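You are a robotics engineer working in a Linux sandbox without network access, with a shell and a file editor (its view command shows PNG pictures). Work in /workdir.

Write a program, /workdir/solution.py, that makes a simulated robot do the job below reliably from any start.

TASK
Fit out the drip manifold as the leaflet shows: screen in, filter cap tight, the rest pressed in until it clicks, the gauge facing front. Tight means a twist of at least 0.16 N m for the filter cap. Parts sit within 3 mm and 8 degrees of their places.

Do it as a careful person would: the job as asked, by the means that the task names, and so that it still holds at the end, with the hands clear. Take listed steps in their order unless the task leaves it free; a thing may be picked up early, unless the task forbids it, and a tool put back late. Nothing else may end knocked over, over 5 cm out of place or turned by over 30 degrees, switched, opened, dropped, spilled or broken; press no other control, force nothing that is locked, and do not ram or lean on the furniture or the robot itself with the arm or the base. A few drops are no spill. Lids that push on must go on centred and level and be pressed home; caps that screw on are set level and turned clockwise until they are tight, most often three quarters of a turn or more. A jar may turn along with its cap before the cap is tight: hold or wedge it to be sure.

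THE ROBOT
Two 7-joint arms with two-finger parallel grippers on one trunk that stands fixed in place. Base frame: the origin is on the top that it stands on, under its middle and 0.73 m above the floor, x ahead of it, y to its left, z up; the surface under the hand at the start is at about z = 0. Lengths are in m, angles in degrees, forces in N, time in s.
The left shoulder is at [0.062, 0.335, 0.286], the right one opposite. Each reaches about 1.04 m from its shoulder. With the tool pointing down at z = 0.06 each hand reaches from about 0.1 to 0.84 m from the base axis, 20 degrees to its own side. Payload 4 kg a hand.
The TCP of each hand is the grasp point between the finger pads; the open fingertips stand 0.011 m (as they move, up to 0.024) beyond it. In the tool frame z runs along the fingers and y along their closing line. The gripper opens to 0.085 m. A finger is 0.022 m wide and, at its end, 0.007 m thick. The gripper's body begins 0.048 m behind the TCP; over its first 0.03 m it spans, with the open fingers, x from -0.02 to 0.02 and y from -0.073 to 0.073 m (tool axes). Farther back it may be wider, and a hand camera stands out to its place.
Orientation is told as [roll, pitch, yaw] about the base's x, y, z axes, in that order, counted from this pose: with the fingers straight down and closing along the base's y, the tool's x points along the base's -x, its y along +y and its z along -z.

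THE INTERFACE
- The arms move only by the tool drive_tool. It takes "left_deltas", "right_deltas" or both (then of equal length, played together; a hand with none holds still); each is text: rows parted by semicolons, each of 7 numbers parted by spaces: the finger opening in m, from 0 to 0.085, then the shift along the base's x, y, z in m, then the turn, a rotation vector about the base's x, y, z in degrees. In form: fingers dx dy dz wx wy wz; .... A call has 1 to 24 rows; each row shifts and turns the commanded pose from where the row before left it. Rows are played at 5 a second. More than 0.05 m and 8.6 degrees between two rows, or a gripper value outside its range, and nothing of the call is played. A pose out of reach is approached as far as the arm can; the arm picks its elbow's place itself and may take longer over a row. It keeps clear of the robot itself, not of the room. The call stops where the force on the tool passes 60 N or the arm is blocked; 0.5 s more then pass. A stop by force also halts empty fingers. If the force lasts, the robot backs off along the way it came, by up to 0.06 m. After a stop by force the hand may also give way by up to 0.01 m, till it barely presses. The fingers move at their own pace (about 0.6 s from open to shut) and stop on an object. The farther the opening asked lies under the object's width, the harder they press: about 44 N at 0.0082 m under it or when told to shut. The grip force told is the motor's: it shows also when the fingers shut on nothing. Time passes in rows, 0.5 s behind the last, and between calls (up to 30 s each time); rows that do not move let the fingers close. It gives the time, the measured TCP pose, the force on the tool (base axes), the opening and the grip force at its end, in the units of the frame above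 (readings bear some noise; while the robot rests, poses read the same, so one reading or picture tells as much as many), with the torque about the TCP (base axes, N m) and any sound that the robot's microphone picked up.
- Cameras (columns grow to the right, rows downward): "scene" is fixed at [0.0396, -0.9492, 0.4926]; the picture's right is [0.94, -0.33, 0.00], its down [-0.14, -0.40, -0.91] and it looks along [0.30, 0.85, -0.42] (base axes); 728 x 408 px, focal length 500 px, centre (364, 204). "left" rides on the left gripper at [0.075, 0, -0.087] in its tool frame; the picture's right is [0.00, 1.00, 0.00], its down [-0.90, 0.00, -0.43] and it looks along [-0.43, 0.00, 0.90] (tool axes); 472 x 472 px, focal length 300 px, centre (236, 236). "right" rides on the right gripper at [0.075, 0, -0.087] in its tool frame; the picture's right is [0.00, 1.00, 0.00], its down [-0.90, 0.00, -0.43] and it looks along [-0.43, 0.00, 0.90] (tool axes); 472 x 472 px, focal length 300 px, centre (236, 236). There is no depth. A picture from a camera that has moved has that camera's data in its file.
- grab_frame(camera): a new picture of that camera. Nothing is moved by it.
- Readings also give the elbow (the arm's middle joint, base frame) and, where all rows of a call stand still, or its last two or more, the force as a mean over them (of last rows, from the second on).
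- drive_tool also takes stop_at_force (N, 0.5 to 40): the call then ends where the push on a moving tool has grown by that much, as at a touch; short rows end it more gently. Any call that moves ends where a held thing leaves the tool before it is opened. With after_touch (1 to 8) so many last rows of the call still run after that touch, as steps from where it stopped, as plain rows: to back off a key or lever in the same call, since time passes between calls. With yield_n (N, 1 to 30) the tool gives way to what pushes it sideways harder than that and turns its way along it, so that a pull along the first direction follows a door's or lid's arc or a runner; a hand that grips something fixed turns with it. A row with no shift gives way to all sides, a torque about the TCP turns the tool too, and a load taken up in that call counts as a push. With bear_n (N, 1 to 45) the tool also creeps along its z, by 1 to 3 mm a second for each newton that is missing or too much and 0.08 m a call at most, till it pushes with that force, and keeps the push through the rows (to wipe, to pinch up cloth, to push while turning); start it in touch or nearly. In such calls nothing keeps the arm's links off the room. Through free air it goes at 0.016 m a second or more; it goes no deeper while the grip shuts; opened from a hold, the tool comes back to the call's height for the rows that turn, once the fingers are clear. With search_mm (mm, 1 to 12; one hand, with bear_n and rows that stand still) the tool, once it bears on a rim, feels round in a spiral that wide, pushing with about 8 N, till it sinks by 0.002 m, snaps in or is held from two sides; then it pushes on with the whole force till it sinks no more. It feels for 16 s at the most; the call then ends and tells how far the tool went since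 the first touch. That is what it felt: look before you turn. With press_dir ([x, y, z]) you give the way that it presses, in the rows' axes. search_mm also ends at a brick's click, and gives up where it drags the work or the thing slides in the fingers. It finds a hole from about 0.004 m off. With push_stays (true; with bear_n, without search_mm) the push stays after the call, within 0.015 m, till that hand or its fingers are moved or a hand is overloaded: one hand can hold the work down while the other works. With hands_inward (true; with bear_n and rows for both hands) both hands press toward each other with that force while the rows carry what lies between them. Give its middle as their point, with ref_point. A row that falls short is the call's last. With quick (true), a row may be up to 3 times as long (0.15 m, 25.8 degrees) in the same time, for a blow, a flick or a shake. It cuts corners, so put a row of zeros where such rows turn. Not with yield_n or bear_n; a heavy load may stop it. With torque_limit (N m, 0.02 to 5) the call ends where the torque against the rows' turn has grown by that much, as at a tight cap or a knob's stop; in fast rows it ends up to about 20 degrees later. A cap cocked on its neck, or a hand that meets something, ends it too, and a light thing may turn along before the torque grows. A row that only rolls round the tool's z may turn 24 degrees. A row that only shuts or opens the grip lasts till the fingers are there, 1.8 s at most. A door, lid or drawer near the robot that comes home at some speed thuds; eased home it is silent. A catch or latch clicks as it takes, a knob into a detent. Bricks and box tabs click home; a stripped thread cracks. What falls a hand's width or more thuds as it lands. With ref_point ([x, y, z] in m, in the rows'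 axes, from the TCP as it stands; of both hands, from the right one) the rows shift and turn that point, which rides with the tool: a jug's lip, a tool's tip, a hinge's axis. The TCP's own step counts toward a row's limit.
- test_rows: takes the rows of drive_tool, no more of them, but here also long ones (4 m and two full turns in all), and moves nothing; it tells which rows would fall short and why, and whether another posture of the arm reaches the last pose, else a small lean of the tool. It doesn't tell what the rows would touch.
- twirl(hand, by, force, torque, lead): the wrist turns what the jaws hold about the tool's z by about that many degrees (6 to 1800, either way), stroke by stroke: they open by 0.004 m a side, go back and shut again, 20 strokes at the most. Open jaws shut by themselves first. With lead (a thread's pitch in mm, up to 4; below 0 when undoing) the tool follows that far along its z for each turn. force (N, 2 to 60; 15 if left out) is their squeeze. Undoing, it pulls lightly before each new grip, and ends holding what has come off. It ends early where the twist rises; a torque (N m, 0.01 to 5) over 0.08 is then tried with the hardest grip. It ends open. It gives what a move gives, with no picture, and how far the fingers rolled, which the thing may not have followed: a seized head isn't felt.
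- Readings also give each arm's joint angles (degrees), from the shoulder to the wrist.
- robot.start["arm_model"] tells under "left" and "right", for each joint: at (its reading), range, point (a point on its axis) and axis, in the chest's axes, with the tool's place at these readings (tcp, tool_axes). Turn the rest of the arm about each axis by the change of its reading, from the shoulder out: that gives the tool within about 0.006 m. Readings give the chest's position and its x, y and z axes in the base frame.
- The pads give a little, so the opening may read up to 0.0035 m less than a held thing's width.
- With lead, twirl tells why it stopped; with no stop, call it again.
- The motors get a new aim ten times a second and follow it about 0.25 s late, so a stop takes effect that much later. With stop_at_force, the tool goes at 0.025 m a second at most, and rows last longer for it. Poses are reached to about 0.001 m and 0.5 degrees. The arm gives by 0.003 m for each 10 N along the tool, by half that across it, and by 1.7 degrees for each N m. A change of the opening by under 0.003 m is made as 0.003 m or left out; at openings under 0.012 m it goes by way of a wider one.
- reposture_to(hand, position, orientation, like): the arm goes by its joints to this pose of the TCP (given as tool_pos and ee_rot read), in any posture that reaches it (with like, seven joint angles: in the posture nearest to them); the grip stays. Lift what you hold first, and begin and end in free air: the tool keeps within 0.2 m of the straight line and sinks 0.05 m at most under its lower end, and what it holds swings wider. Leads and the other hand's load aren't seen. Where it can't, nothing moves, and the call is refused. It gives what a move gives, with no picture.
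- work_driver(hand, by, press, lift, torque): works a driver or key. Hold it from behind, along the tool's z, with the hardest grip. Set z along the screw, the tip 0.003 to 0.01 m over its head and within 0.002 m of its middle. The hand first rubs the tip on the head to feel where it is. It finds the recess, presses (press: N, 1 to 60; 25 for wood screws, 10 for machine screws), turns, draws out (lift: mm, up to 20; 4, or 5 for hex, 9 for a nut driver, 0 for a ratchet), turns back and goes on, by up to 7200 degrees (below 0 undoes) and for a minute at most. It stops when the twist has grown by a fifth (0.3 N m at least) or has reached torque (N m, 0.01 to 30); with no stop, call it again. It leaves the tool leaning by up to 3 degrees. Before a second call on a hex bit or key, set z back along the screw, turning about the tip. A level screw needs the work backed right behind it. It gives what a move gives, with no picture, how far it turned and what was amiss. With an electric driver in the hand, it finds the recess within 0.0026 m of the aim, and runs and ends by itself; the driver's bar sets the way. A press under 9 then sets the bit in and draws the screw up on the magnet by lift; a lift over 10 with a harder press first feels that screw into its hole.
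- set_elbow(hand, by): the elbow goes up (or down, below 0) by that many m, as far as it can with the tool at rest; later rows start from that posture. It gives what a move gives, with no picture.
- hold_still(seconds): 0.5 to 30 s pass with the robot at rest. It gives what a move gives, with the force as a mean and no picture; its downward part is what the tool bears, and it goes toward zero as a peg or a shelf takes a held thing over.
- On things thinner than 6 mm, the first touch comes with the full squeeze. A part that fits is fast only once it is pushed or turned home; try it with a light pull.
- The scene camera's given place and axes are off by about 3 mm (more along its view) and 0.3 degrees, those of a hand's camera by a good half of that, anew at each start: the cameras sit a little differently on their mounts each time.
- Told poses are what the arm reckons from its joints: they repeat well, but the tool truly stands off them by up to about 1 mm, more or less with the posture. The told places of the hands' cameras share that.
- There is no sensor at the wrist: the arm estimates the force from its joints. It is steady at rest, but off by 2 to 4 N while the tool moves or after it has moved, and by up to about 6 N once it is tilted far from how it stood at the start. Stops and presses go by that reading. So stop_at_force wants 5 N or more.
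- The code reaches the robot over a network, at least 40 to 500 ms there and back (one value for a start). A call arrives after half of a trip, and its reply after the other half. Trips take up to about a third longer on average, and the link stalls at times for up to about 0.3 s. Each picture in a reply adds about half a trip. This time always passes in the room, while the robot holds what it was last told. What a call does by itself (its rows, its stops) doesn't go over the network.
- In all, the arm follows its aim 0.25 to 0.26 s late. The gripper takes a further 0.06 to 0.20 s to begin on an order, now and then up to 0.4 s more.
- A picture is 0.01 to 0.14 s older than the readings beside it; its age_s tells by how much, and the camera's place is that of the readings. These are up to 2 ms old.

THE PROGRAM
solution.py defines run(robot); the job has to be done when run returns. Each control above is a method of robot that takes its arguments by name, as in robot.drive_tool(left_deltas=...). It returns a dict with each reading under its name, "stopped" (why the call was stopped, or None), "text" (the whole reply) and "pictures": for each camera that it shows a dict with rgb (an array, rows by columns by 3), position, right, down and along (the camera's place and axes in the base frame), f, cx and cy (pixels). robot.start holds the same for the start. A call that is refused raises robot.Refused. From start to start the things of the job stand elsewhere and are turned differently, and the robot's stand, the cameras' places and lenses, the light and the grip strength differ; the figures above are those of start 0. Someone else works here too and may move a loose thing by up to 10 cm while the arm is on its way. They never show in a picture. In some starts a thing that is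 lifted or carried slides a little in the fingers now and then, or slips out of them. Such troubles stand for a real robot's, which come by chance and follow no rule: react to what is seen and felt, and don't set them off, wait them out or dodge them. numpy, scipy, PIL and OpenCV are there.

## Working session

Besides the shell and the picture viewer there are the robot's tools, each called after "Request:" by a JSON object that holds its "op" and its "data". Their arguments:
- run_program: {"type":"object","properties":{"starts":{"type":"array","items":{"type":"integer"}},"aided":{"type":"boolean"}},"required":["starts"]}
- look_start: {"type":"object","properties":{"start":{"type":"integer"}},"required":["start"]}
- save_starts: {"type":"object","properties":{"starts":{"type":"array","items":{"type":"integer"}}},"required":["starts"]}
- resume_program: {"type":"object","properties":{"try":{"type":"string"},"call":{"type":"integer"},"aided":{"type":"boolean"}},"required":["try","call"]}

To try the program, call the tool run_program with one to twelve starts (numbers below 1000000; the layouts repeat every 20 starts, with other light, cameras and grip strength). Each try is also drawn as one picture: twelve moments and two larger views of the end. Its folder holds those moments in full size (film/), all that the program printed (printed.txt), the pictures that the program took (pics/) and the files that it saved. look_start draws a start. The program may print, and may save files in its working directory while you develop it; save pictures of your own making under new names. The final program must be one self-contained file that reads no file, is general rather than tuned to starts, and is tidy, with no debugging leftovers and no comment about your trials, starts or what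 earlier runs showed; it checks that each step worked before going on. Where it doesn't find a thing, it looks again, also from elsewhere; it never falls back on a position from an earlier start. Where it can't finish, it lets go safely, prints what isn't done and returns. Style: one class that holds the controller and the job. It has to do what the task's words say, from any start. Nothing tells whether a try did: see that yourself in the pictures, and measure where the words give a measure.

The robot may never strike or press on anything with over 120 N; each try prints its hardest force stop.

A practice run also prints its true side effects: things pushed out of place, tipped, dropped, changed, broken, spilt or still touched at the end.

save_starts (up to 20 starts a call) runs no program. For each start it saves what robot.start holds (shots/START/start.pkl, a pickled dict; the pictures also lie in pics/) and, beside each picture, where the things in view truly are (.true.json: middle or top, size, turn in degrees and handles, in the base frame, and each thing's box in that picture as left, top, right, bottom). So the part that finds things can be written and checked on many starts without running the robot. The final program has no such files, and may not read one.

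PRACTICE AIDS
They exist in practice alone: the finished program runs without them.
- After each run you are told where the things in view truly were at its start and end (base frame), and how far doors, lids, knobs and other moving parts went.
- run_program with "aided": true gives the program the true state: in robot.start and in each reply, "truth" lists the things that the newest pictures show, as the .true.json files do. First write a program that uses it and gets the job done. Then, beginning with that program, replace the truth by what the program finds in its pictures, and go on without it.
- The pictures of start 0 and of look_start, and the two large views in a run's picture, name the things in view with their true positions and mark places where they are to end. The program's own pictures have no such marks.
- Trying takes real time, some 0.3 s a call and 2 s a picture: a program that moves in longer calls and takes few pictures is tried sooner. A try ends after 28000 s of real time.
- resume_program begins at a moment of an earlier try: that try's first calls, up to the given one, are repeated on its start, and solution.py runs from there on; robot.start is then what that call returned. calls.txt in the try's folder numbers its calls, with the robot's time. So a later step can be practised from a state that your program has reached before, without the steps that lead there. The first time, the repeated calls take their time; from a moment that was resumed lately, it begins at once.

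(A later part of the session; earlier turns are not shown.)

```bash
cd /workdir; sed -n 261,703p dev/src/f_job.py
```

```text
        def missing(thing):
            tones = [likeness(KINDS[thing.name].solids, thing.pose, view)[0] for view in views
                     if shows_well(view, thing.pose[None, :3, 3], known + TRUNK)]
            return np.isfinite(tones).any() and np.nanmax(tones) < 0

        def within(points):
            near = [np.linalg.norm((points - centre)[..., :2], axis=-1) < radius for centre, radius in areas]
            return self.on_table(points, 0) & np.any(near, axis=0)

        board, support, _ = fit(BOARD, self.board, views, (1.5, 1.5, .05, .01, .01, .1), (4, 2, 2), step=3, hidden_by=self.fixtures())
        if (support > .6).any():
            self.board = board
        known = self.fixtures()[1:] + placed([LEAFLET], self.board)
        gone = [thing for thing in self.loose if missing(thing)]
        areas = [(UP, np.inf) if middle is None else (middle, 170)] + [(thing.pose[:3, 3], 110) for thing in gone]
        found = find_parts(views, [name for name in KINDS if self.needed(name)], self.loose, known, self.supports(), within)
        self.loose = [thing for thing in self.loose if not missing(thing)
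                      and all(gap(thing.pose, new.pose)[0] > 15 for new in found)] + found
        for thing in gone:
            if len(self.about_table(thing.name)) < self.needed(thing.name):
                self.lose_track(thing.pose[:3, 3])
        for view in views:
            self.unseen = self.unseen[~(within(self.unseen) & shows_well(view, self.unseen, known + TRUNK))]
        return found

    def needed(self, name):
        return sum(seat[0] == name for seat in SEATS if seat not in self.fitted)

    def about_table(self, name):
        return [thing for thing in self.loose if thing.name == name]

    def search(self, names):
        """Looks over what is unseen of the table, till no part of some kinds is missing."""
        while len(self.unseen) and any(len(self.about_table(name)) < self.needed(name) for name in names):
            distance = np.linalg.norm(self.unseen - self.unseen[0], axis=1)
            aim, self.unseen = self.unseen[distance < 130].mean(0), self.unseen[distance > 45]
            try:
                self.use(max(SIDE, key=lambda hand: SIDE[hand] * aim[1] + 250 * (hand == self.hand and aim[0] > 200)))
                self.note(self.look(aim, 280))
            except RuntimeError as trouble:
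                print(f'While searching: {trouble}.')

    def look_closely(self, thing, place):
        """Finds a known part anew from close by, with the hand that is to take it. Gives None if it has gone."""
        point, plan = thing.pose[:3, 3], self.plan(thing, place, quick=True)
        self.use(plan.hand if plan.cost < np.inf else max(SIDE, key=lambda hand: SIDE[hand] * point[1]))
        views = self.look(point, 215, (-55, 55))
        found = [new for new in self.note(views, point) if new.name == thing.name and gap(new.pose, thing.pose)[0] < 120]
        self.loose = [other for other in self.loose if other is not thing]
        if not found:
            return self.lose_track(point)
        return min(found, key=lambda new: gap(new.pose, thing.pose)[0]), views

    def locate(self, name, place):
        """A loose part of a kind, just seen from close by, and the views of it. One near the mat's edge goes first."""
        def drawback(thing):
            return self.plan(thing, place, quick=True).cost + np.clip(self.margin(thing.pose[:3, 3]), 0, 30) / 10

        for _ in range(6):
            self.search([name])
            if not self.about_table(name):
                self.lose_track(self.board[:3, 3])
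                self.search([name])
            if not self.about_table(name):
                break
            sighting = self.look_closely(min(self.about_table(name), key=drawback), place)
            if sighting:
                return sighting
        raise LookupError(f'no loose {name} is seen')

    def sight_manifold(self, view):
        """The manifold's pose as it appears from where the hand is now."""
        tries = [fit(self.assembly(), self.manifold, [view], (3, 3, .4, .1, .1, .6), reaches, wobble=0, step=3, all_ways=True)
                 for reaches in ((5, 3, 2, 2), (9, 6, 3, 2, 2))]
        pose, support, _ = max(tries, key=lambda one: one[1][0])
        if not support[0] > .32 or not close(pose, self.manifold, 6, 3):
            self.manifold_lost = True
            raise RuntimeError('the manifold is not where it was')
        return pose

    # ---- choosing grasps

    def grasp_costs(self, name, placements, chosen, maps):
        """For each hand, placement and grasp: the cost of the best tool pose, and that pose."""
        kind, all_grasps = KINDS[name], grasps(name)
        variants = [alike(kind, placement) for placement in placements]
        owner = np.repeat(np.arange(len(placements)), [len(some) for some in variants])
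        poses = np.vstack(variants)[:, None] @ all_grasps.poses
        variant, grasp = np.nonzero(chosen & (poses[..., 2, 2] < -.56) & (abs(poses[..., 2, 1]) < .38))
        poses = poses[variant, grasp]
        costs, best = np.full((2, len(placements), len(chosen)), np.inf), np.zeros((2, len(placements), len(chosen), 4, 4))
        if len(poses):
            efforts = np.array([self.effort(hand, poses) + self.effort(hand, shifted(poses, 60 * UP)) for hand in SIDE]) / 2
            efforts += 1.5 * (1 + poses[:, 2, 2]) + 6 * abs(poses[:, 2, 1])
            for width in np.unique(all_grasps.widths[grasp]):
                some = (all_grasps.widths[grasp] == width) & (efforts.min(0) < np.inf)
                efforts[:, some] += crowding(maps, gripper_skin(width, PLAY), poses[some])
            for h, effort in enumerate(efforts):
                order = np.argsort(-effort)
                costs[h, owner[variant[order]], grasp[order]] = effort[order]
                best[h, owner[variant[order]], grasp[order]] = poses[order]
        return costs, best

    def free_placements(self, kind, near, rests, maps):
        """Ways to put a part down on clear patches of the mat near a point, each with its drawback."""
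        taken = cv2.distanceTransform((abs(maps[0][0] - MAT_TOP - GAPS[0][2]) < .5).astype('u1'), cv2.DIST_L2, 5)
        spots = self.board[:2, 3] + list(product(range(-140, 141, 20), range(-400, 401, 20)))
        room = taken[tuple((spots - MAP_CORNER).astype(int).T)] - np.linalg.norm(kind.points, axis=1).max()
        from_shoulder = np.min([np.linalg.norm(spots - at[:2], axis=1) for at in SHOULDER.values()], axis=0)
        merit = np.minimum(room, 55) + np.minimum(from_shoulder, 330) / 5 - np.linalg.norm(spots - near[:2], axis=1) / 10
        chosen = []
        for i in np.argsort(-merit):
            if room[i] > 15 and len(chosen) < 4 and all(np.linalg.norm(spots[i] - spots[j]) > 70 for j in chosen):
                chosen.append(i)
        return (np.repeat(merit[chosen[0]] - merit[chosen], len(rests)) / 40,
                np.array([frame(rest, (*spots[i], MAT_TOP + height)) for i in chosen for rest, height in rests]))

    def round_seat(self, place, without=None):
        """The obstacles round a place on the manifold, without what the part is to be fitted to."""
        spot = carry(self.manifold, np.array([(*place, PORT_TOP)]))[0]
        return [s for s in self.obstacles(without) if np.linalg.norm((s.points.mean(0) - spot)[:2]) > 3]

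    def plan(self, thing, place, quick=False, aside=False):
        """The hand and grasp to take a part with, and the tool's pose at its seat or at a spot for a new grasp."""
        name, options = thing.name, grasps(thing.name)
        maps, seat = relief(self.obstacles(thing)), self.manifold @ seat_pose(name, place)
        pick, pick_poses = self.grasp_costs(name, [thing.pose], options.costs < np.inf, maps)
        pick = pick + options.costs + [[[.7 * (hand != self.hand)]] for hand in SIDE]
        final, final_poses = self.grasp_costs(name, [seat], options.fits, relief(self.round_seat(place, thing)))
        total, targets, seats = pick + final + (np.inf if aside else 0), final_poses, True
        if quick and total.min() > 4:
            total = pick + 4
        elif total.min() > 4 and pick.min() < np.inf:
            drawback, placements = self.free_placements(KINDS[name], thing.pose[:3, 3], ways_to_put_down(KINDS[name]), maps)
            there, there_poses = self.grasp_costs(name, placements, (pick < pick.min() + 3).any((0, 1)) | ~options.skew, maps)
            take = there + options.costs + [[[.5 * (hand != pick.min((1, 2)).argmin())]] for hand in (0, 1)]
            onward = drawback + 1 + (take + final).min((0, 2))
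            onward = np.minimum(onward, drawback + 1 + (take + (there + onward[:, None]).min(1, keepdims=True)).min((0, 2)))
            tipped = np.array([abs(placement[2, :3] @ thing.pose[2, :3]) < .7 for placement in placements])
            detour = pick + there + onward[:, None] + np.where(tipped[:, None] & options.skew, np.inf, 0)
            if detour.min() < total.min():
                total, targets, seats = detour, there_poses, False
        h, p, g = np.unravel_index(total.argmin(), total.shape)
        return Bag(hand=list(SIDE)[h], cost=total[h, p, g], pick=pick_poses[h, 0, g], target=targets[h, p, g], seats=seats,
                   grasp=options.poses[g], width=options.widths[g], skew=options.skew[g])

    def plan_shove(self, thing):
        """The hand and the tool's first and last pose for pushing a part to where it is easier to grasp, or None."""
        options, middle, cloud = grasps(thing.name), thing.pose[:3, 3], gripper_skin(SHUT + 2)
        maps, with_part, supports = relief(self.obstacles(thing)), relief(self.obstacles()), self.supports()
        lengthwise = np.degrees(np.arctan2(*self.manifold[1::-1, 0]))
        shifts = ways_out(thing, self.obstacles(thing), np.r_[np.arange(0., 360, 22.5), lengthwise, lengthwise + 180])
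        shifts = np.vstack([np.zeros(3), shifts[self.on_table(middle + shifts, 30)]])
        ease = self.grasp_costs(thing.name, shifted(thing.pose, shifts), options.costs < np.inf, maps)[0] + options.costs
        falls = [min(grounds(supports, point, 8)) < min(grounds(supports, middle, 8)) for point in middle + shifts]
        ease = ease.min((0, 2)).clip(0, 15) + np.linalg.norm(shifts, axis=1) / 100 + 4 * np.array(falls)
        weighed, best = {}, (ease[0] + 3, None)
        for i in np.argsort(ease[1:]) + 1:
            if ease[i] < best[0]:
                way = unit(shifts[i]).round(4)
                if tuple(way) not in weighed:
                    starts, slack, drawback = pushes(thing, way)
                    weighed[tuple(way)] = starts, slack, drawback + crowding(with_part, cloud, starts)
                starts, slack, drawback = weighed[tuple(way)]
                for hand in SIDE:
                    costs = drawback + self.effort(hand, starts) + self.effort(hand, shifted(starts, shifts[i]))
                    for j in [j for j in np.argsort(costs)[:20] if costs[j] < np.inf]:
                        path = shifted(starts[j], np.linspace(0, shifts[i] + slack[j] * way, 15))
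                        cost = ease[i] + (costs[j] + crowding(maps, cloud, path).max() + (hand != self.hand)) / 3
                        if cost < best[0]:
                            best = cost, Bag(hand=hand, start=path[0], end=path[-1], shift=shifts[i])
        return best[1]

    # ---- handling

    def ample_opening(self, width, pose, solids):
        """The widest opening, a little over a part's width, that there is room for."""
        maps = relief(solids)
        plays = [play for play in (13, 10, 7) if crowding(maps, gripper_skin(width, play + 2), pose[None])[0] < np.inf]
        return min(width + max(plays, default=PLAY), OPEN)

    def approach(self, thing, views, place, aside):
        """Brings the open fingers over a part and looks once more. Gives the plan, with its pick brought up to date."""
        kind = KINDS[thing.name]
        for _ in range(3):
            plan, before = self.plan(thing, place, aside=aside), thing.pose
            if plan.cost == np.inf:
                raise LookupError(f'the {thing.name} cannot be grasped where it is')
            self.use(plan.hand)
            self.opening[self.hand] = self.ample_opening(plan.width, plan.pick, self.obstacles(thing))
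            self.travel(shifted(plan.pick, 42 * UP))
            views = views + [self.picture()]
            thing.pose, support = settle(kind, before, views, self.supports())
            if support[-1] < .35:
                self.failed.append(plan.pick)
                break
            swing = (np.degrees(np.cross(before[:3, 2], thing.pose[:3, 2])) if kind.round
                     else turn_vector(thing.pose[:3, :3] @ before[:3, :3].T))
            shift = thing.pose[:3, 3] - before[:3, 3]
            if np.linalg.norm(swing) < 6 and np.linalg.norm(shift) < 3:
                plan.pick = frame(turn(swing * UP), before[:3, 3] + shift * (1, 1, 0)) @ shifted(plan.pick, -before[:3, 3])
                return plan
        raise RuntimeError(f'the {thing.name} is no longer where it was')

    def pick(self, thing, plan):
        self.move(shifted(plan.pick, 28 * UP))
        if self.lower(plan.pick, 9) and not close(self.tool(), plan.pick, 2, 2):
            self.failed.append(plan.pick)
            raise RuntimeError(f'the fingers met something beside the {thing.name}')
        self.fingers(4 if plan.skew else plan.width - (12 if plan.seats and thing.name not in ('screen', 'cap') else 6))
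        if self.grip() < 4 or not (11 if plan.skew else plan.width - 5) < self.width() < plan.width + 2.5:
            self.failed.append(plan.pick)
            self.fingers(max(self.width(), plan.width) + PLAY)
            raise RuntimeError(f'the {thing.name} was not gripped as planned')
        self.loose = [other for other in self.loose if other is not thing]
        self.held = Bag(name=thing.name, grasp=plan.grasp, found=plan.pick @ np.linalg.inv(plan.grasp))
        self.lift(30, 12)

    def shove(self, thing):
        """Pushes a part out of a tight spot with the fingers shut. Tells whether there was a way to."""
        plan = self.plan_shove(thing)
        if plan:
            self.use(plan.hand)
            self.opening[self.hand] = SHUT
            self.travel(shifted(plan.start, 30 * UP))
            self.failed.append(plan.start)
            if self.lower(plan.start, 9) and not close(self.tool(), plan.start, 2, 2):
                raise RuntimeError(f'the fingers met something beside the {thing.name}')
            self.move(plan.end, 5, stop_at_force=10)
            thing.pose = shifted(thing.pose, plan.shift + (self.tool() - plan.end)[:3, 3])
            self.move(shifted(self.tool(), 45 * UP - 5 * unit(plan.shift)), 12)
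        return plan is not None

    def release(self, solids):
        width, self.held = round(self.width()) + 1, None
        self.fingers(self.ample_opening(width, self.tool(), solids))

    def put_down(self, target):
        """Sets the held part down loose and lifts the hand off it."""
        name, grasp = self.held.name, self.held.grasp
        self.travel(shifted(target, 15 * UP))
        self.lower(target)
        self.release(self.obstacles())
        self.loose.append(Bag(name=name, pose=levelled(KINDS[name], self.tool() @ np.linalg.inv(grasp))))
        self.lift(45, 15)

    def lay_aside(self):
        """Puts the held part down on a clear patch, the same way up as it was found."""
        kind, found, maps = KINDS[self.held.name], self.held.found, relief(self.obstacles())
        rests = [(about(UP, yaw) @ found[:3, :3], -(kind.points @ found[2, :3]).min()) for yaw in np.arange(0, 360, 30.)]
        drawback, placements = self.free_placements(kind, found[:3, 3], rests, maps)
        poses = placements @ self.held.grasp
        tight = crowding(maps, gripper_skin(round(self.width()), PLAY), shifted(poses, UP))
        self.put_down(self.easiest(poses, drawback + self.effort(self.hand, poses) + tight))

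    def line_up(self, name, target):
        """Holds the part over its seat and sees how both lie. Gives the tool's pose for the seated part."""
        kind = KINDS[name]
        self.travel(shifted(target, (kind.entry - kind.seat + 12) * UP))
        view, tool = self.picture(), self.tool()
        expected = tool @ np.linalg.inv(self.held.grasp)
        pose, support = fit_held(kind, expected, tool[:3, 1], view)
        if not support > .35 or not close(pose, expected, 5, 17):
            raise RuntimeError(f'the {name} has shifted in the fingers')
        view.free *= ~grown(paint(kind.solids, pose, view), 3)
        seat = (target @ np.linalg.inv(self.held.grasp))[:3, 3]
        shift = carry(self.sight_manifold(view) @ np.linalg.inv(self.manifold), seat[None])[0] - seat
        sight = unit(seat - view.eye)
        return shifted(target, shift - .75 * (shift @ sight) * sight - .7 * (pose - expected)[:3, 3])

    def push(self, force, rows=6, **options):
        self.play(np.zeros((rows, 6)), bear_n=force, press_dir=[0, 0, -1], **options)

    def insert(self, name, target):
        """Feeds the held part into its seat, feeling for it if need be, and presses it till it clicks."""
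        def above():
            return self.tool()[2, 3] - target[2, 3]

        depth, self.clicked = KINDS[name].entry - KINDS[name].seat, False
        self.move(shifted(target, (depth + 3.5) * UP))
        if not self.move(shifted(target, (depth - 6) * UP), .8, stop_at_force=6):
            self.lower(shifted(target, -1.5 * UP))
        if above() > 7 and not self.clicked:
            self.push(10, 2, search_mm=4)
        if above() > 3 and not self.clicked:
            self.lower(shifted(self.tool(), -(above() + 1) * UP))
        if not -4 < above() < 7.5 and not self.clicked:
            raise RuntimeError(f'the {name} did not go in')
        for share in (.65, .9):
            if name != 'screen' and not self.clicked:
                self.push(share * self.grip())

    def twirl(self, way, ended, **options):
        """Turns the cap one way or the other till a reply tells of the end. Gives how far that was, or 0."""
        rolled = 0
        for _ in range(4):
            text = self.call('twirl', hand=self.hand, by=1200 * way, force=20, lead=3 * way, **options)['text']
            self.opening[self.hand] = min(self.width() - 6 * (self.grip() > 4), OPEN)
            rolled += abs(float(text.partition('fingers rolled:')[2].split()[0]))
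            if ended(text):
                return rolled
        return 0

    def screw_on(self, target):
        """Sets the held cap on its neck and turns it till it is tight; takes it off again if it sticks halfway."""
        depth, cap = KINDS['cap'].entry - KINDS['cap'].seat, self.held
        self.move(shifted(target, (depth + 8) * UP))
        self.move(target, 1, stop_at_force=6)
        if self.tool()[2, 3] - target[2, 3] > depth + 5:
            raise RuntimeError('the cap did not settle on its neck')
        self.held = None
        if self.twirl(1, lambda text: 'rose to the torque' in text, torque=.27) < 600:
            self.twirl(-1, lambda text: self.grip() > 4)
            self.held = cap if self.grip() > 4 else None
            raise RuntimeError('the cap did not come tight at its seat')

    def stands_on_seat(self, name, place):
        """Whether the hand's camera shows the part upright at its place, and the manifold's pose in that view."""
        kind, view = KINDS[name], self.picture()
        manifold = self.sight_manifold(view)
        pose, support, _ = fit(kind.solids, manifold @ seat_pose(name, place), [view], (.5, .5, 3, 2, 2, 3), (6, 4, 2),
                               wobble=0, step=1.5, hidden_by=placed(MANIFOLD, manifold))
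        return support[0] > .4 and likeness([kind.key], pose, view)[0] > 0, manifold

    def see_home(self, name, place):
        """Checks that a part stands in its seat. If it is to click, presses it down with the fingertips till it does."""
        top = seat_pose(name, place)[:3, 3] + (KINDS[name].points[:, 2].max() + fingertip(SHUT)) * UP
        poses = self.manifold @ frame(about(UP, np.arange(0, 360, 90.)) @ DOWN, top)
        self.use(min(SIDE, key=lambda hand: self.effort(hand, poses).min() + 2 * (hand != self.hand)))
        target = self.easiest(poses, self.effort(self.hand, poses))
        self.opening[self.hand] = 50
        self.travel(shifted(target, 35 * UP))
        there, manifold = self.stands_on_seat(name, place)
        if not there:
            self.lose_track(target[:3, 3])
            raise RuntimeError(f'the {name} does not stand in its seat')
        if name != 'screen':
            target = manifold @ np.linalg.inv(self.manifold) @ target
            self.fingers(SHUT)
            self.move(shifted(target, 12 * UP))
            self.move(shifted(target, -3 * UP), 1.5, stop_at_force=7)
            for force in (32, 45):
                if not self.clicked:
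                    self.push(force)
            if not self.clicked:
                self.move(shifted(self.tool(), -2.5 * UP), .5)
            self.lift(40)
            if not self.clicked:
                print(f'The {name} at {place} stands in its seat and was pressed hard, but no click was heard.')

    def take(self, thing, views, place, aside=False):
        """Picks up a part. Gives the tool's pose at its seat, or None if the part has only been moved to a better spot."""
        if self.plan(thing, place, quick=True).cost < 10 or not self.shove(thing):
            plan = self.approach(thing, views, place, aside)
            self.pick(thing, plan)
            if plan.seats:
                return plan.target
            self.put_down(plan.target)

    def keep_from_rolling_off(self):
        """Moves the dripper that lies closest to the mat's edge further in, before the work can set it rolling."""
        risky = [thing for thing in self.loose if thing.name in DRIPPERS and -2 < self.margin(thing.pose[:3, 3]) < 30]
        if risky:
            sighting = self.look_closely(min(risky, key=lambda thing: self.margin(thing.pose[:3, 3])), PORTS[0])
            return sighting and self.take(*sighting, PORTS[0], aside=True) is None
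        return True

    def fit_part(self, name, place):
        """One attempt at a part. Tells whether it is fitted."""
        if self.manifold_lost:
            self.explore()
        if not self.left_at_seat:
            target = self.take(*self.locate(name, place), place)
            if target is None:
                return False
            target = self.line_up(name, target)
            if name == 'cap':
                self.screw_on(target)
                self.lift(45, 15)
                return True
            self.left_at_seat = True
            self.insert(name, target)
            if KINDS[name].barbed and not self.clicked and name not in self.stiff:
                self.stiff.add(name)
                raise RuntimeError(f'the {name} did not click and may be beside its port')
            self.release(self.round_seat(place))
            self.lift(45, 15)
        self.left_at_seat = False
        if name == 'screen' or not self.clicked:
            self.see_home(name, place)
        self.stiff.discard(name)
        return True

    def set_down_here(self):
        self.lower(shifted(self.tool(), -self.tool()[2, 3] * UP))
        self.release([])
        self.lift(80, 15)

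    def recover(self):
        """Gets the hand clear of the work, and puts down what it holds."""
        self.left_at_seat &= not self.held
        for get_rid in (self.lay_aside, self.lay_aside, self.set_down_here):
            try:
                self.lift(np.clip(200 - self.tool()[2, 3], 0, 60), 15)
                return self.held and get_rid()
            except Exception as trouble:
                print(f'While recovering: {trouble}.')

    def persist(self, attempts, action, *arguments):
        """Repeats an action till it tells that it is done, recovering from each setback. Tells whether it got done."""
        for _ in range(attempts):
            try:
                if action(*arguments):
                    return True
            except Exception as trouble:
                print(f'Setback: {trouble}.')
                self.recover()
                if isinstance(trouble, LookupError):
                    break
        return False

    def do_step(self, name, place):
        self.left_at_seat = False
        if (name != 'cap' or not self.needed('screen')) and self.persist(14, self.fit_part, name, place):
            self.fitted.append((name, place))

    def run(self):
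        if self.persist(3, self.explore):
            self.persist(2, self.keep_from_rolling_off)
            for step in STEPS + [SEATS]:
                count = -1
                while count < len(self.fitted):
                    count = len(self.fitted)
                    for seat in step:
                        if seat not in self.fitted:
                            self.do_step(*seat)
        self.recover()
        undone = [f'{name} at {place}' for name, place in SEATS if (name, place) not in self.fitted]
        print('Not done: ' + ', '.join(undone) if undone else 'The manifold is fitted out.')


def run(robot):
    ManifoldFitter(robot).run()
```

```bash
cd /workdir; cat dev/dbg.py; cat dev/sum.sh dev/lg.sh; ls runs/022_start10 | head -5; ls runs/022_start10 | wc -l
```

```text
# ======== DEBUG ========
import pickle, time, traceback
np.set_printoptions(precision=1, suppress=True, linewidth=200)
NM = {'screen': 'filter screen', 'cap': 'filter cap', 'handle': 'valve handle', 'gauge': 'pressure gauge', 'stopper': 'black stopper'}
class Cut(BaseException): pass
class Dbg(ManifoldFitter):
    n = 0; calls = 0; fit = []
    def log(s, *a):
        with open('log.txt', 'a') as f: print('%4d %5.0f' % (s.calls, s.state['t']), *a, file=f)
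    def call(s, control, **a):
        s.calls += 1
        if s.calls > 850: raise Cut()
        r = super().call(control, **a); h = s.hand
        ex = [l[:150] for l in r['text'].split('\n') if l and not l.startswith(('left_', 'right_', 'chest', 't:', 'left joints', 'right joints', 'taken'))]
        o = {k: v for k, v in a.items() if not k.endswith('deltas') and k not in ('hand', 'press_dir')}
        if control != 'grab_frame' and (ex or o):
            s.log('     ', control[:5], h[0], o, 'p', s.tool()[:3, 3], 'F', r[h + '_wrist_force'], 'w %.1f g %.0f' % (s.width(), r[h + '_grip_force']), ex)
        if s.board is not None and s.state['left_elbow'][1] * 1000 > s.board[1, 3] + 520: s.log('  ELBOW', s.state['left_elbow'])
        return r
    def true(s, name, near):
        l = [t for t in s.state.get('truth', []) if t['name'] == NM.get(name, name + ' dripper')]
        if not l: return ''
        t = min(l, key=lambda t: np.linalg.norm(np.array(t['centre']) * 1000 - near))
        return 'TRUE-est %s tilt %s' % (np.array(t['centre']) * 1000 - near, t['tilt'])
    def picture(s):
        v = super().picture(); s.n += 1
        d = dict(vars(v)); d.pop('tones'); d['image'] = v.image.astype('f2'); d['free'] = v.free.astype('u1')
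        pickle.dump(dict(view=d, tool=s.tool(), truth=s.state.get('truth'), world=s.world()), open('v%03d.pkl' % s.n, 'wb'))
        cv2.imwrite('v%03d.png' % s.n, v.image[:, :, ::-1].clip(0, 255).astype('u1'))
        return v
    def world(s):
        return dict(opening=s.opening, gains=s.gains, lens=s.lens, board=s.board, manifold=s.manifold, hand=s.hand, held=s.held, fitted=s.fitted,
                    failed=s.failed, stiff=s.stiff, unseen=s.unseen, loose=[Bag(name=t.name, pose=t.pose) for t in s.loose])
    def travel(s, target):
        try: super().travel(target)
        except RuntimeError as e:
            s.log('  travel failed', e, 'to', target[:3, 3], 'gap', np.array(gap(s.tool(), target)), 'q', np.round(s.state[s.hand + '_joint angles']), 'want', postures(s.hand, target).round().tolist()); raise
    def explore(s):
        super().explore(); s.log('board', s.board[:2, 3], 'man', s.manifold[:3, 3], Rotation.from_matrix(s.manifold[:3, :3]).as_euler('xyz', degrees=True), s.lens); return True
    def note(s, views, middle=None):
        f = super().note(views, middle)
        s.log('  v%d note' % s.n, *['%s%s' % (t.name[:3], t.pose[:3, 3].round().astype(int)) for t in f]); return f
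    def plan_shove(s, thing):
        t0 = time.process_time(); p = super().plan_shove(thing)
        s.log('  shove', thing.name, thing.pose[:3, 3], p and (p.hand, p.shift, p.start[:3, 3]), '%.1fs' % (time.process_time() - t0)); return p
    def search(s, names):
        miss = [n for n in names if len(s.about_table(n)) < s.needed(n)]
        if miss: s.log('  SEARCH', miss, len(s.unseen))
        super().search(names)
        if miss: s.log('  searched', [n for n in names if len(s.about_table(n)) < s.needed(n)], len(s.unseen))
    def see_home(s, name, place):
        s.log('  see_home', name); super().see_home(name, place)
    def plan(s, thing, place, quick=False, aside=False):
        t0 = time.process_time(); p = super().plan(thing, place, quick, aside)
        lean = lambda p: round(np.degrees(np.arccos(min(1, -p[2, 2]))))
        if not quick: s.log('  plan', thing.name, thing.pose[:3, 3], 'axis', (thing.pose[:3, 2] * 10).round(), 't%.2f e%.2f' % (thing.tone, thing.edge), s.true(thing.name, thing.pose[:3, 3]), '|', p.hand, 'cost %.1f' % p.cost, 'w', p.width, 'skew' * bool(p.skew), 'lean', lean(p.pick), lean(p.target), 'seats' if p.seats else p.target[:3, 3], '%.1fs' % (time.process_time() - t0))
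        return p
    def pick(s, thing, plan):
        super().pick(thing, plan); s.log('  v%d picked w %.1f g %.0f' % (s.n, s.width(), s.grip()), 'q', np.round(s.state[s.hand + '_joint angles']))
    def line_up(s, name, target):
        try: t = super().line_up(name, target); c = (t - target)[:3, 3]
        except RuntimeError: c = None; raise
        finally:
            if s.held and s.fit:
                P = s.tool() @ np.linalg.inv(s.held.grasp); (pose, sup), s.fit[:] = s.fit[0], []
                s.log('  v%d line' % s.n, 'fit', (pose - P)[:3, 3], '%.0fdeg s%.2f' % (gap(pose, P)[1], sup), s.true(name, P[:3, 3]), 'corr', c, 'z %.1f' % target[2, 3], 'q', np.round(s.state[s.hand + '_joint angles']))
        return t
    def stands_on_seat(s, name, place):
        r = super().stands_on_seat(name, place); s.log('  v%d stands' % s.n, r[0], s.true(name, (s.manifold @ seat_pose(name, place))[:3, 3])); return r
    def recover(s):
        tb = traceback.format_exc().strip().split('\n'); s.log('  SETBACK', tb[-1] if 'RuntimeError' in tb[-1] or 'LookupError' in tb[-1] or len(tb) < 2 else tb[-8:]); super().recover()
    def do_step(s, name, place):
        s.log('STEP', name, place); pickle.dump(s.world(), open('w%d.pkl' % s.calls, 'wb'))
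        super().do_step(name, place)
_fh = fit_held
def fit_held(*a):
    Dbg.fit[:] = [_fh(*a)]; return Dbg.fit[0]
def run(robot):
    d = Dbg(robot)
    if RESUME:
        vars(d).update(pickle.loads(bytes.fromhex(RESUME)))
        for name, place in SEATS[:STOP]:
            if (name, place) not in d.fitted: d.do_step(name, place)
    else:
        if STOP: Dbg.do_step = (lambda f: lambda s, n, p: f(s, n, p) if SEATS.index((n, p)) < STOP else None)(Dbg.do_step)
        try: d.run()
        except Cut: print('CUT')
    d.log('END')
RESUME = ''
STOP = None
#!/bin/bash
# sum.sh RUN.. : setbacks and oddities
for r in "$@"; do echo "== $r: $(tail -1 /workdir/runs/$r/log.txt | cut -c1-12) snaps $(grep -c 'heard: snap' /workdir/runs/$r/log.txt) picks $(grep -c picked /workdir/runs/$r/log.txt)"; grep "SETBACK [^N]\|searched\|shove\|see_home [^s]\|see_home st\|ELBOW\|heard: [^s]\|search_mm\|repos\|blocked" /workdir/runs/$r/log.txt | sed -E 's/ +/ /g; s/RuntimeError: //; s/\{.position.*//' | cut -c1-130 | head -${N:-14}; done
#!/bin/bash
# lg.sh RUN FROMCALL TOCALL [extra grep -v]
awk -v a=${2:-0} -v b=${3:-99999} '$1>=a && $1<=b' /workdir/runs/$1/log.txt | grep -v "note\|set_e\|stop_at_force': 9.*\[\]$\|stop_at_force': 7.* g \(19\|20\) \[\]$" | grep -v "${4:-ZZZ}" | sed -E "s/\"?'?stopped in row ([0-9]+) \([a-z]* hand\): the force on the tool changed by as much as was asked[^]]*/TOUCH/; s/; the commanded pose[^]]*//; s/stop_at_force/saf/; s/ +/ /g; s/\[ /[/g; s/ q \[.*//; s/'//g; s/drive //" | cut -c1-200
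calls.txt
film
film.png
log.txt
pics
489
```

```bash
cd /workdir; grep -n -i "cap\|twirl\|setback\|slip" runs/022_start10/log.txt | cut -c1-260 | head -60
```

```text
4:  25    46   v9 note cap[225 488  25] han[178 367  16] gau[345 392  45]
7:  29    54   v11 note cap[225 487  25] han[174 371  10] sto[167  86  17]
9:  33    62   v13 note scr[363 502  40] cap[225 485  25] gau[345 391  44] han[179 366  16]
11:  37    72   v15 note cap[226 486  25] scr[364 503  40] gau[346 391  45]
13:  40    78   v16 note cap[225 484  25] han[178 365  16]
27:  71   145   v24 note scr[364 503  40] cap[226 485  25] gau[346 389  45]
37:  87   178 STEP cap (-78, 0)
38:  92   187   v29 note cap[225 485  25] gau[345 390  45] han[179 366  16]
39:  92   187   plan cap [225.2 484.8  25. ] axis [-0.  0. 10.] t0.90 e0.99 TRUE-est [-0.2  0.2  0. ] tilt 0 | left cost inf w 52  lean 90 90 seats 1.1s
40:  92   187   SETBACK LookupError: the cap cannot be grasped where it is
42:  98   198   v31 note cap[225 485  25] han[178 365  16]
48: 113   228   v34 note han[387 490  16] gau[346 390  45] cap[234 489  33]
68: 152   315   travel failed the handle slipped out of the fingers to [424.  489.4  49.4] gap [70.1 25.2] q [-32.  29. -13. 109.   9.  43.  40.] want [[24.0, 35.0, 115.0, -0.0, 30.0, 24.0], [24.0, 35.0, 115.0, 180.0, -30.0, -156.0]]
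69: 152   315   SETBACK RuntimeError: the handle slipped out of the fingers
71: 155   319   v43 note cap[238 485  35] han[399 443  19]
75: 161   330   SETBACK RuntimeError: the handle is no longer where it was
87: 183   373   SETBACK RuntimeError: a place is out of reach
89: 187   382   v51 note cap[237 494  35]
91: 191   393   v53 note cap[226 484  25] gau[345 389  45]
96: 202   420   v57 note cap[226 486  25] gau[345 391  45]
104: 216   459   v62 note cap[225 485  25] gau[345 390  45] han[231 241  26]
112: 228   487   v68 note cap[224 486  25] gau[345 390  45] sto[157  80   8] han[227 295  26]
116: 234   502   v71 note cap[225 486  25] gau[345 390  45] sto[166  84  21]
117: 236   507   v72 note cap[225 485  25] gau[345 390  45] han[239 241  28]
120: 240   513   SETBACK LookupError: no loose handle is seen
122: 245   525   v76 note cap[226 485  25] gau[346 390  45]
251: 537  1106 STEP cap (-78, 0)
252: 541  1111   v135 note cap[225 485  25]
253: 541  1111   plan cap [225.2 485.   25. ] axis [-0.  0. 10.] t0.92 e0.99 TRUE-est [-0.2 -0.   0. ] tilt 0 | left cost 2.5 w 52  lean 25 25 [425.5 227.1  43.2] 0.9s
258: 559  1153   v138 note cap[426 231  25]
259: 559  1153   plan cap [425.8 230.9  25.2] axis [-0. -0. 10.] t0.80 e0.94 TRUE-est [-0.8 -0.9 -0.2] tilt 0 | right cost 0.1 w 52  lean 0 0 seats 0.3s
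265: 571  1242       twirl r {'by': 1200, 'force': 20, 'lead': 3, 'torque': 0.27} p [277.5 204.1 124.4] F [-2.7, -0.3, 1.4] w 0.0 g 34 ['fingers rolled: 570.0', 'strokes: 4', 'stopped: the grip shut on nothing']
266: 572  1244       twirl r {'by': 1200, 'force': 20, 'lead': 3, 'torque': 0.27} p [277.4 204.1 124.4] F [-2.4, -0.2, 1.2] w 0.0 g 34 ['fingers rolled: 0.0', 'strokes: 0', 'stopped: the jaws are shut, and hold nothing']
267: 573  1246       twirl r {'by': 1200, 'force': 20, 'lead': 3, 'torque': 0.27} p [277.4 204.1 124.4] F [-2.4, -0.3, 1.2] w 0.0 g 34 ['fingers rolled: 0.0', 'strokes: 0', 'stopped: the jaws are shut, and hold nothing']
268: 574  1248       twirl r {'by': 1200, 'force': 20, 'lead': 3, 'torque': 0.27} p [277.4 204.1 124.4] F [-2.3, -0.2, 1.2] w 0.0 g 34 ['fingers rolled: 0.0', 'strokes: 0', 'stopped: the jaws are shut, and hold nothing']
269: 575  1250       twirl r {'by': -1200, 'force': 20, 'lead': -3} p [277.4 204.1 124.4] F [-2.4, -0.2, 1.1] w 0.0 g 35 ['fingers rolled: 0.0', 'strokes: 0', 'stopped: the jaws are shut, and hold nothing']
270: 575  1250   SETBACK RuntimeError: the cap did not come tight at its seat
271: 578  1250   SEARCH ['cap'] 803
272: 579  1254   travel failed the cap slipped out of the fingers to [419.6   3.3 191.1] gap [0.9 0.3] q [ 48.  24.   2. 100.   8.  46. -36.] want [[-47.0, 24.0, 100.0, -9.0, 46.0, 37.0], [-47.0, 24.0, 100.0, 171.0, -46.0, -143.0]]
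274: 583  1258   v142 note cap[299 151  48]
277: 589  1271   SEARCH ['cap'] 1232
338: 720  1526   searched ['cap'] 0
339: 720  1526   SEARCH ['cap'] 1227
340: 723  1534   v191 note cap[301 163  44] han[469 256  16]
343: 727  1538   SEARCH ['cap'] 1229
344: 729  1540   v194 note cap[310 154  44] han[469 256  16]
347: 733  1545   SEARCH ['cap'] 1229
349: 736  1550   v197 note cap[312 158  44] han[470 257  16]
352: 740  1554   SEARCH ['cap'] 1229
353: 742  1557   v200 note cap[310 155  44] han[469 256  16]
356: 746  1562   SEARCH ['cap'] 1229
357: 748  1565   v203 note cap[310 155  44] han[469 256  16]
360: 752  1569   SETBACK LookupError: no loose cap is seen
378: 798  1666   SETBACK RuntimeError: the manifold is not where it was
382: 823  1712   SEARCH ['cap'] 818
```

```bash
cd /workdir; dev/lg.sh 022_start10 0 165 | head -60; echo ...; dev/lg.sh 022_start10 537 575
```

```text
 3 4 repos l {position: [np.float64(0.45), np.float64(0.33), np.float64(0.3)], orientation: [0, 0, 0], like: [np.float64(-0.0), np.float64(12.099786579616127), 0, np.float64(94.13104267656531), np.flo
 25 46 SEARCH [screen, yellow] 762
 49 96 searched [] 381
 49 96 board [321.8 132.1] man [274.7 130.7 -0.4] [0. 0.1 -90.1] {left: array([0.7, -1. , -0.6, -0.2, 0.1, 0. ]), right: array([1.2, -0.3, -0.5, -0.1, -0.1, -0.1])}
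 54 105 plan green [158. -59.4 18.5] axis [-8. -6. -0.] t0.79 e0.95 TRUE-est [-1. -0.6 -0.5] tilt 90 | right cost 2.6 w 19 lean 15 15 [422.3 151.4 37.2] 0.8s
 60 120 v22 picked w 18.9 g 35
 62 126 r {saf: 7} p [422.3 151. 37.9] F [-1.2, -0.8, -0.4] w 18.9 g 35 []
 64 130 STEP screen (-78, 0)
 71 145 plan screen [363.9 502.7 39.9] axis [-0. -0. 10.] t0.89 e0.92 TRUE-est [-0.9 0.3 0.1] tilt 0 | left cost 0.2 w 30 lean 15 15 seats 0.4s
 77 157 v25 picked w 30.4 g 35
 79 161 v26 line fit [0.1 0.9 0.7] 0deg s0.79 TRUE-est [-0. 0.4 1.2] tilt 0 corr [0.4 -0.9 -0.8] z 104.3
 81 166 l {saf: 6} p [277.5 205.6 144.9] F [0.1, -0.6, 0.3] w 30.4 g 35 []
 82 170 l {saf: 7} p [275.7 206. 104.1] F [0.2, -0.2, 1.0] w 30.4 g 35 [TOUCH]
 84 174 see_home screen
 87 178 v27 stands True TRUE-est [0.2 -0.6 0.2] tilt 0
 87 178 STEP cap (-78, 0)
 92 187 plan cap [225.2 484.8 25. ] axis [-0. 0. 10.] t0.90 e0.99 TRUE-est [-0.2 0.2 0. ] tilt 0 | left cost inf w 52 lean 90 90 seats 1.1s
 92 187 SETBACK LookupError: the cap cannot be grasped where it is
 93 192 STEP handle (-140, 0)
 98 198 plan handle [178.1 365.3 16.4] axis [-7. 7. -0.] t0.92 e0.81 TRUE-est [-0.1 0.7 0.6] tilt 90 | left cost 7.1 w 20 lean 32 32 [389.5 495.3 36.6] 1.3s
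 104 212 v32 picked w 19.5 g 40
 106 218 l {saf: 7} p [390. 495.7 37.2] F [-0.4, -0.7, 0.8] w 19.5 g 39 []
 113 228 shove handle [386.7 489.5 15.8] (left, array([100., 0., 0.]), array([340.7, 489.5, 34. ])) 3.2s
 116 246 l {saf: 10} p [458.1 490. 34.5] F [1.9, 0.3, 0.6] w 2.9 g 0 []
 122 253 plan handle [482.9 490.5 16.4] axis [-10. -0. -0.] t0.94 e0.90 TRUE-est [-0.9 -0.5 0.6] tilt 90 | left cost 5.6 w 20 lean 0 0 [424.2 470.1 34.4] 1.9s
 129 266 v37 picked w 20.0 g 46
 131 271 l {saf: 7} p [424.1 470. 34.9] F [1.6, 1.0, -0.6] w 20.0 g 45 []
 137 278 shove handle [424.4 469.5 15.9] (left, array([60., 0., 0.]), array([372.7, 469.5, 34. ])) 2.5s
 140 292 l {saf: 10} p [451.1 469. 33.8] F [1.4, -0.1, 0.3] w 3.5 g 0 []
 145 299 plan handle [475. 484.6 16.4] axis [-10. -2. 0.] t0.95 e0.83 TRUE-est [-1. 0.4 0.6] tilt 90 | left cost 5.4 w 20 lean 0 0 [424. 489.4 34.4] 1.7s
 151 313 v42 picked w 20.0 g 40
 152 315 l {} p [440.8 489.1 117.5] F [0.5, -0.6, 0.6] w 14.1 g 0 [stopped in row 10 (left hand): the held thing left the tool]
 152 315 travel failed the handle slipped out of the fingers to [424. 489.4 49.4] gap [70.1 25.2]
 152 315 SETBACK RuntimeError: the handle slipped out of the fingers
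 153 317 SEARCH [handle] 1225
 155 319 searched [] 1063
 159 323 plan handle [399.8 442.7 20. ] axis [2. 2. 9.] t0.75 e0.57 TRUE-est [1.2 1.3 -1. ] tilt 180 | left cost 1.9 w 15 lean 17 25 seats 0.2s
 161 330 SETBACK RuntimeError: the handle is no longer where it was
...
 537 1106 STEP cap (-78, 0)
 541 1111 plan cap [225.2 485. 25. ] axis [-0. 0. 10.] t0.92 e0.99 TRUE-est [-0.2 -0. 0. ] tilt 0 | left cost 2.5 w 52 lean 25 25 [425.5 227.1 43.2] 0.9s
 547 1125 v136 picked w 51.5 g 28
 550 1134 l {saf: 7} p [425.7 227. 43.9] F [1.6, 0.2, 0.4] w 51.5 g 28 []
 559 1153 plan cap [425.8 230.9 25.2] axis [-0. -0. 10.] t0.80 e0.94 TRUE-est [-0.8 -0.9 -0.2] tilt 0 | right cost 0.1 w 52 lean 0 0 seats 0.3s
 566 1166 v139 picked w 52.0 g 36
 568 1168 v140 line fit [0.5 0.5 -0.3] 1deg s0.70 TRUE-est [0.8 -0.4 -0.7] tilt 1 corr [0.4 -0.2 0.1] z 98.2
 570 1173 r {saf: 6} p [274.9 208.9 108.7] F [-4.6, -1.3, -0.1] w 52.0 g 35 [TOUCH]
 571 1242 twirl r {by: 1200, force: 20, lead: 3, torque: 0.27} p [277.5 204.1 124.4] F [-2.7, -0.3, 1.4] w 0.0 g 34 [fingers rolled: 570.0, strokes: 4, stopped: the grip shut on nothing]
 572 1244 twirl r {by: 1200, force: 20, lead: 3, torque: 0.27} p [277.4 204.1 124.4] F [-2.4, -0.2, 1.2] w 0.0 g 34 [fingers rolled: 0.0, strokes: 0, stopped: the jaws are shut, and hold nothing]
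 573 1246 twirl r {by: 1200, force: 20, lead: 3, torque: 0.27} p [277.4 204.1 124.4] F [-2.4, -0.3, 1.2] w 0.0 g 34 [fingers rolled: 0.0, strokes: 0, stopped: the jaws are shut, and hold nothing]
 574 1248 twirl r {by: 1200, force: 20, lead: 3, torque: 0.27} p [277.4 204.1 124.4] F [-2.3, -0.2, 1.2] w 0.0 g 34 [fingers rolled: 0.0, strokes: 0, stopped: the jaws are shut, and hold nothing]
 575 1250 twirl r {by: -1200, force: 20, lead: -3} p [277.4 204.1 124.4] F [-2.4, -0.2, 1.1] w 0.0 g 35 [fingers rolled: 0.0, strokes: 0, stopped: the jaws are shut, and hold nothing]
 575 1250 SETBACK RuntimeError: the cap did not come tight at its seat
```

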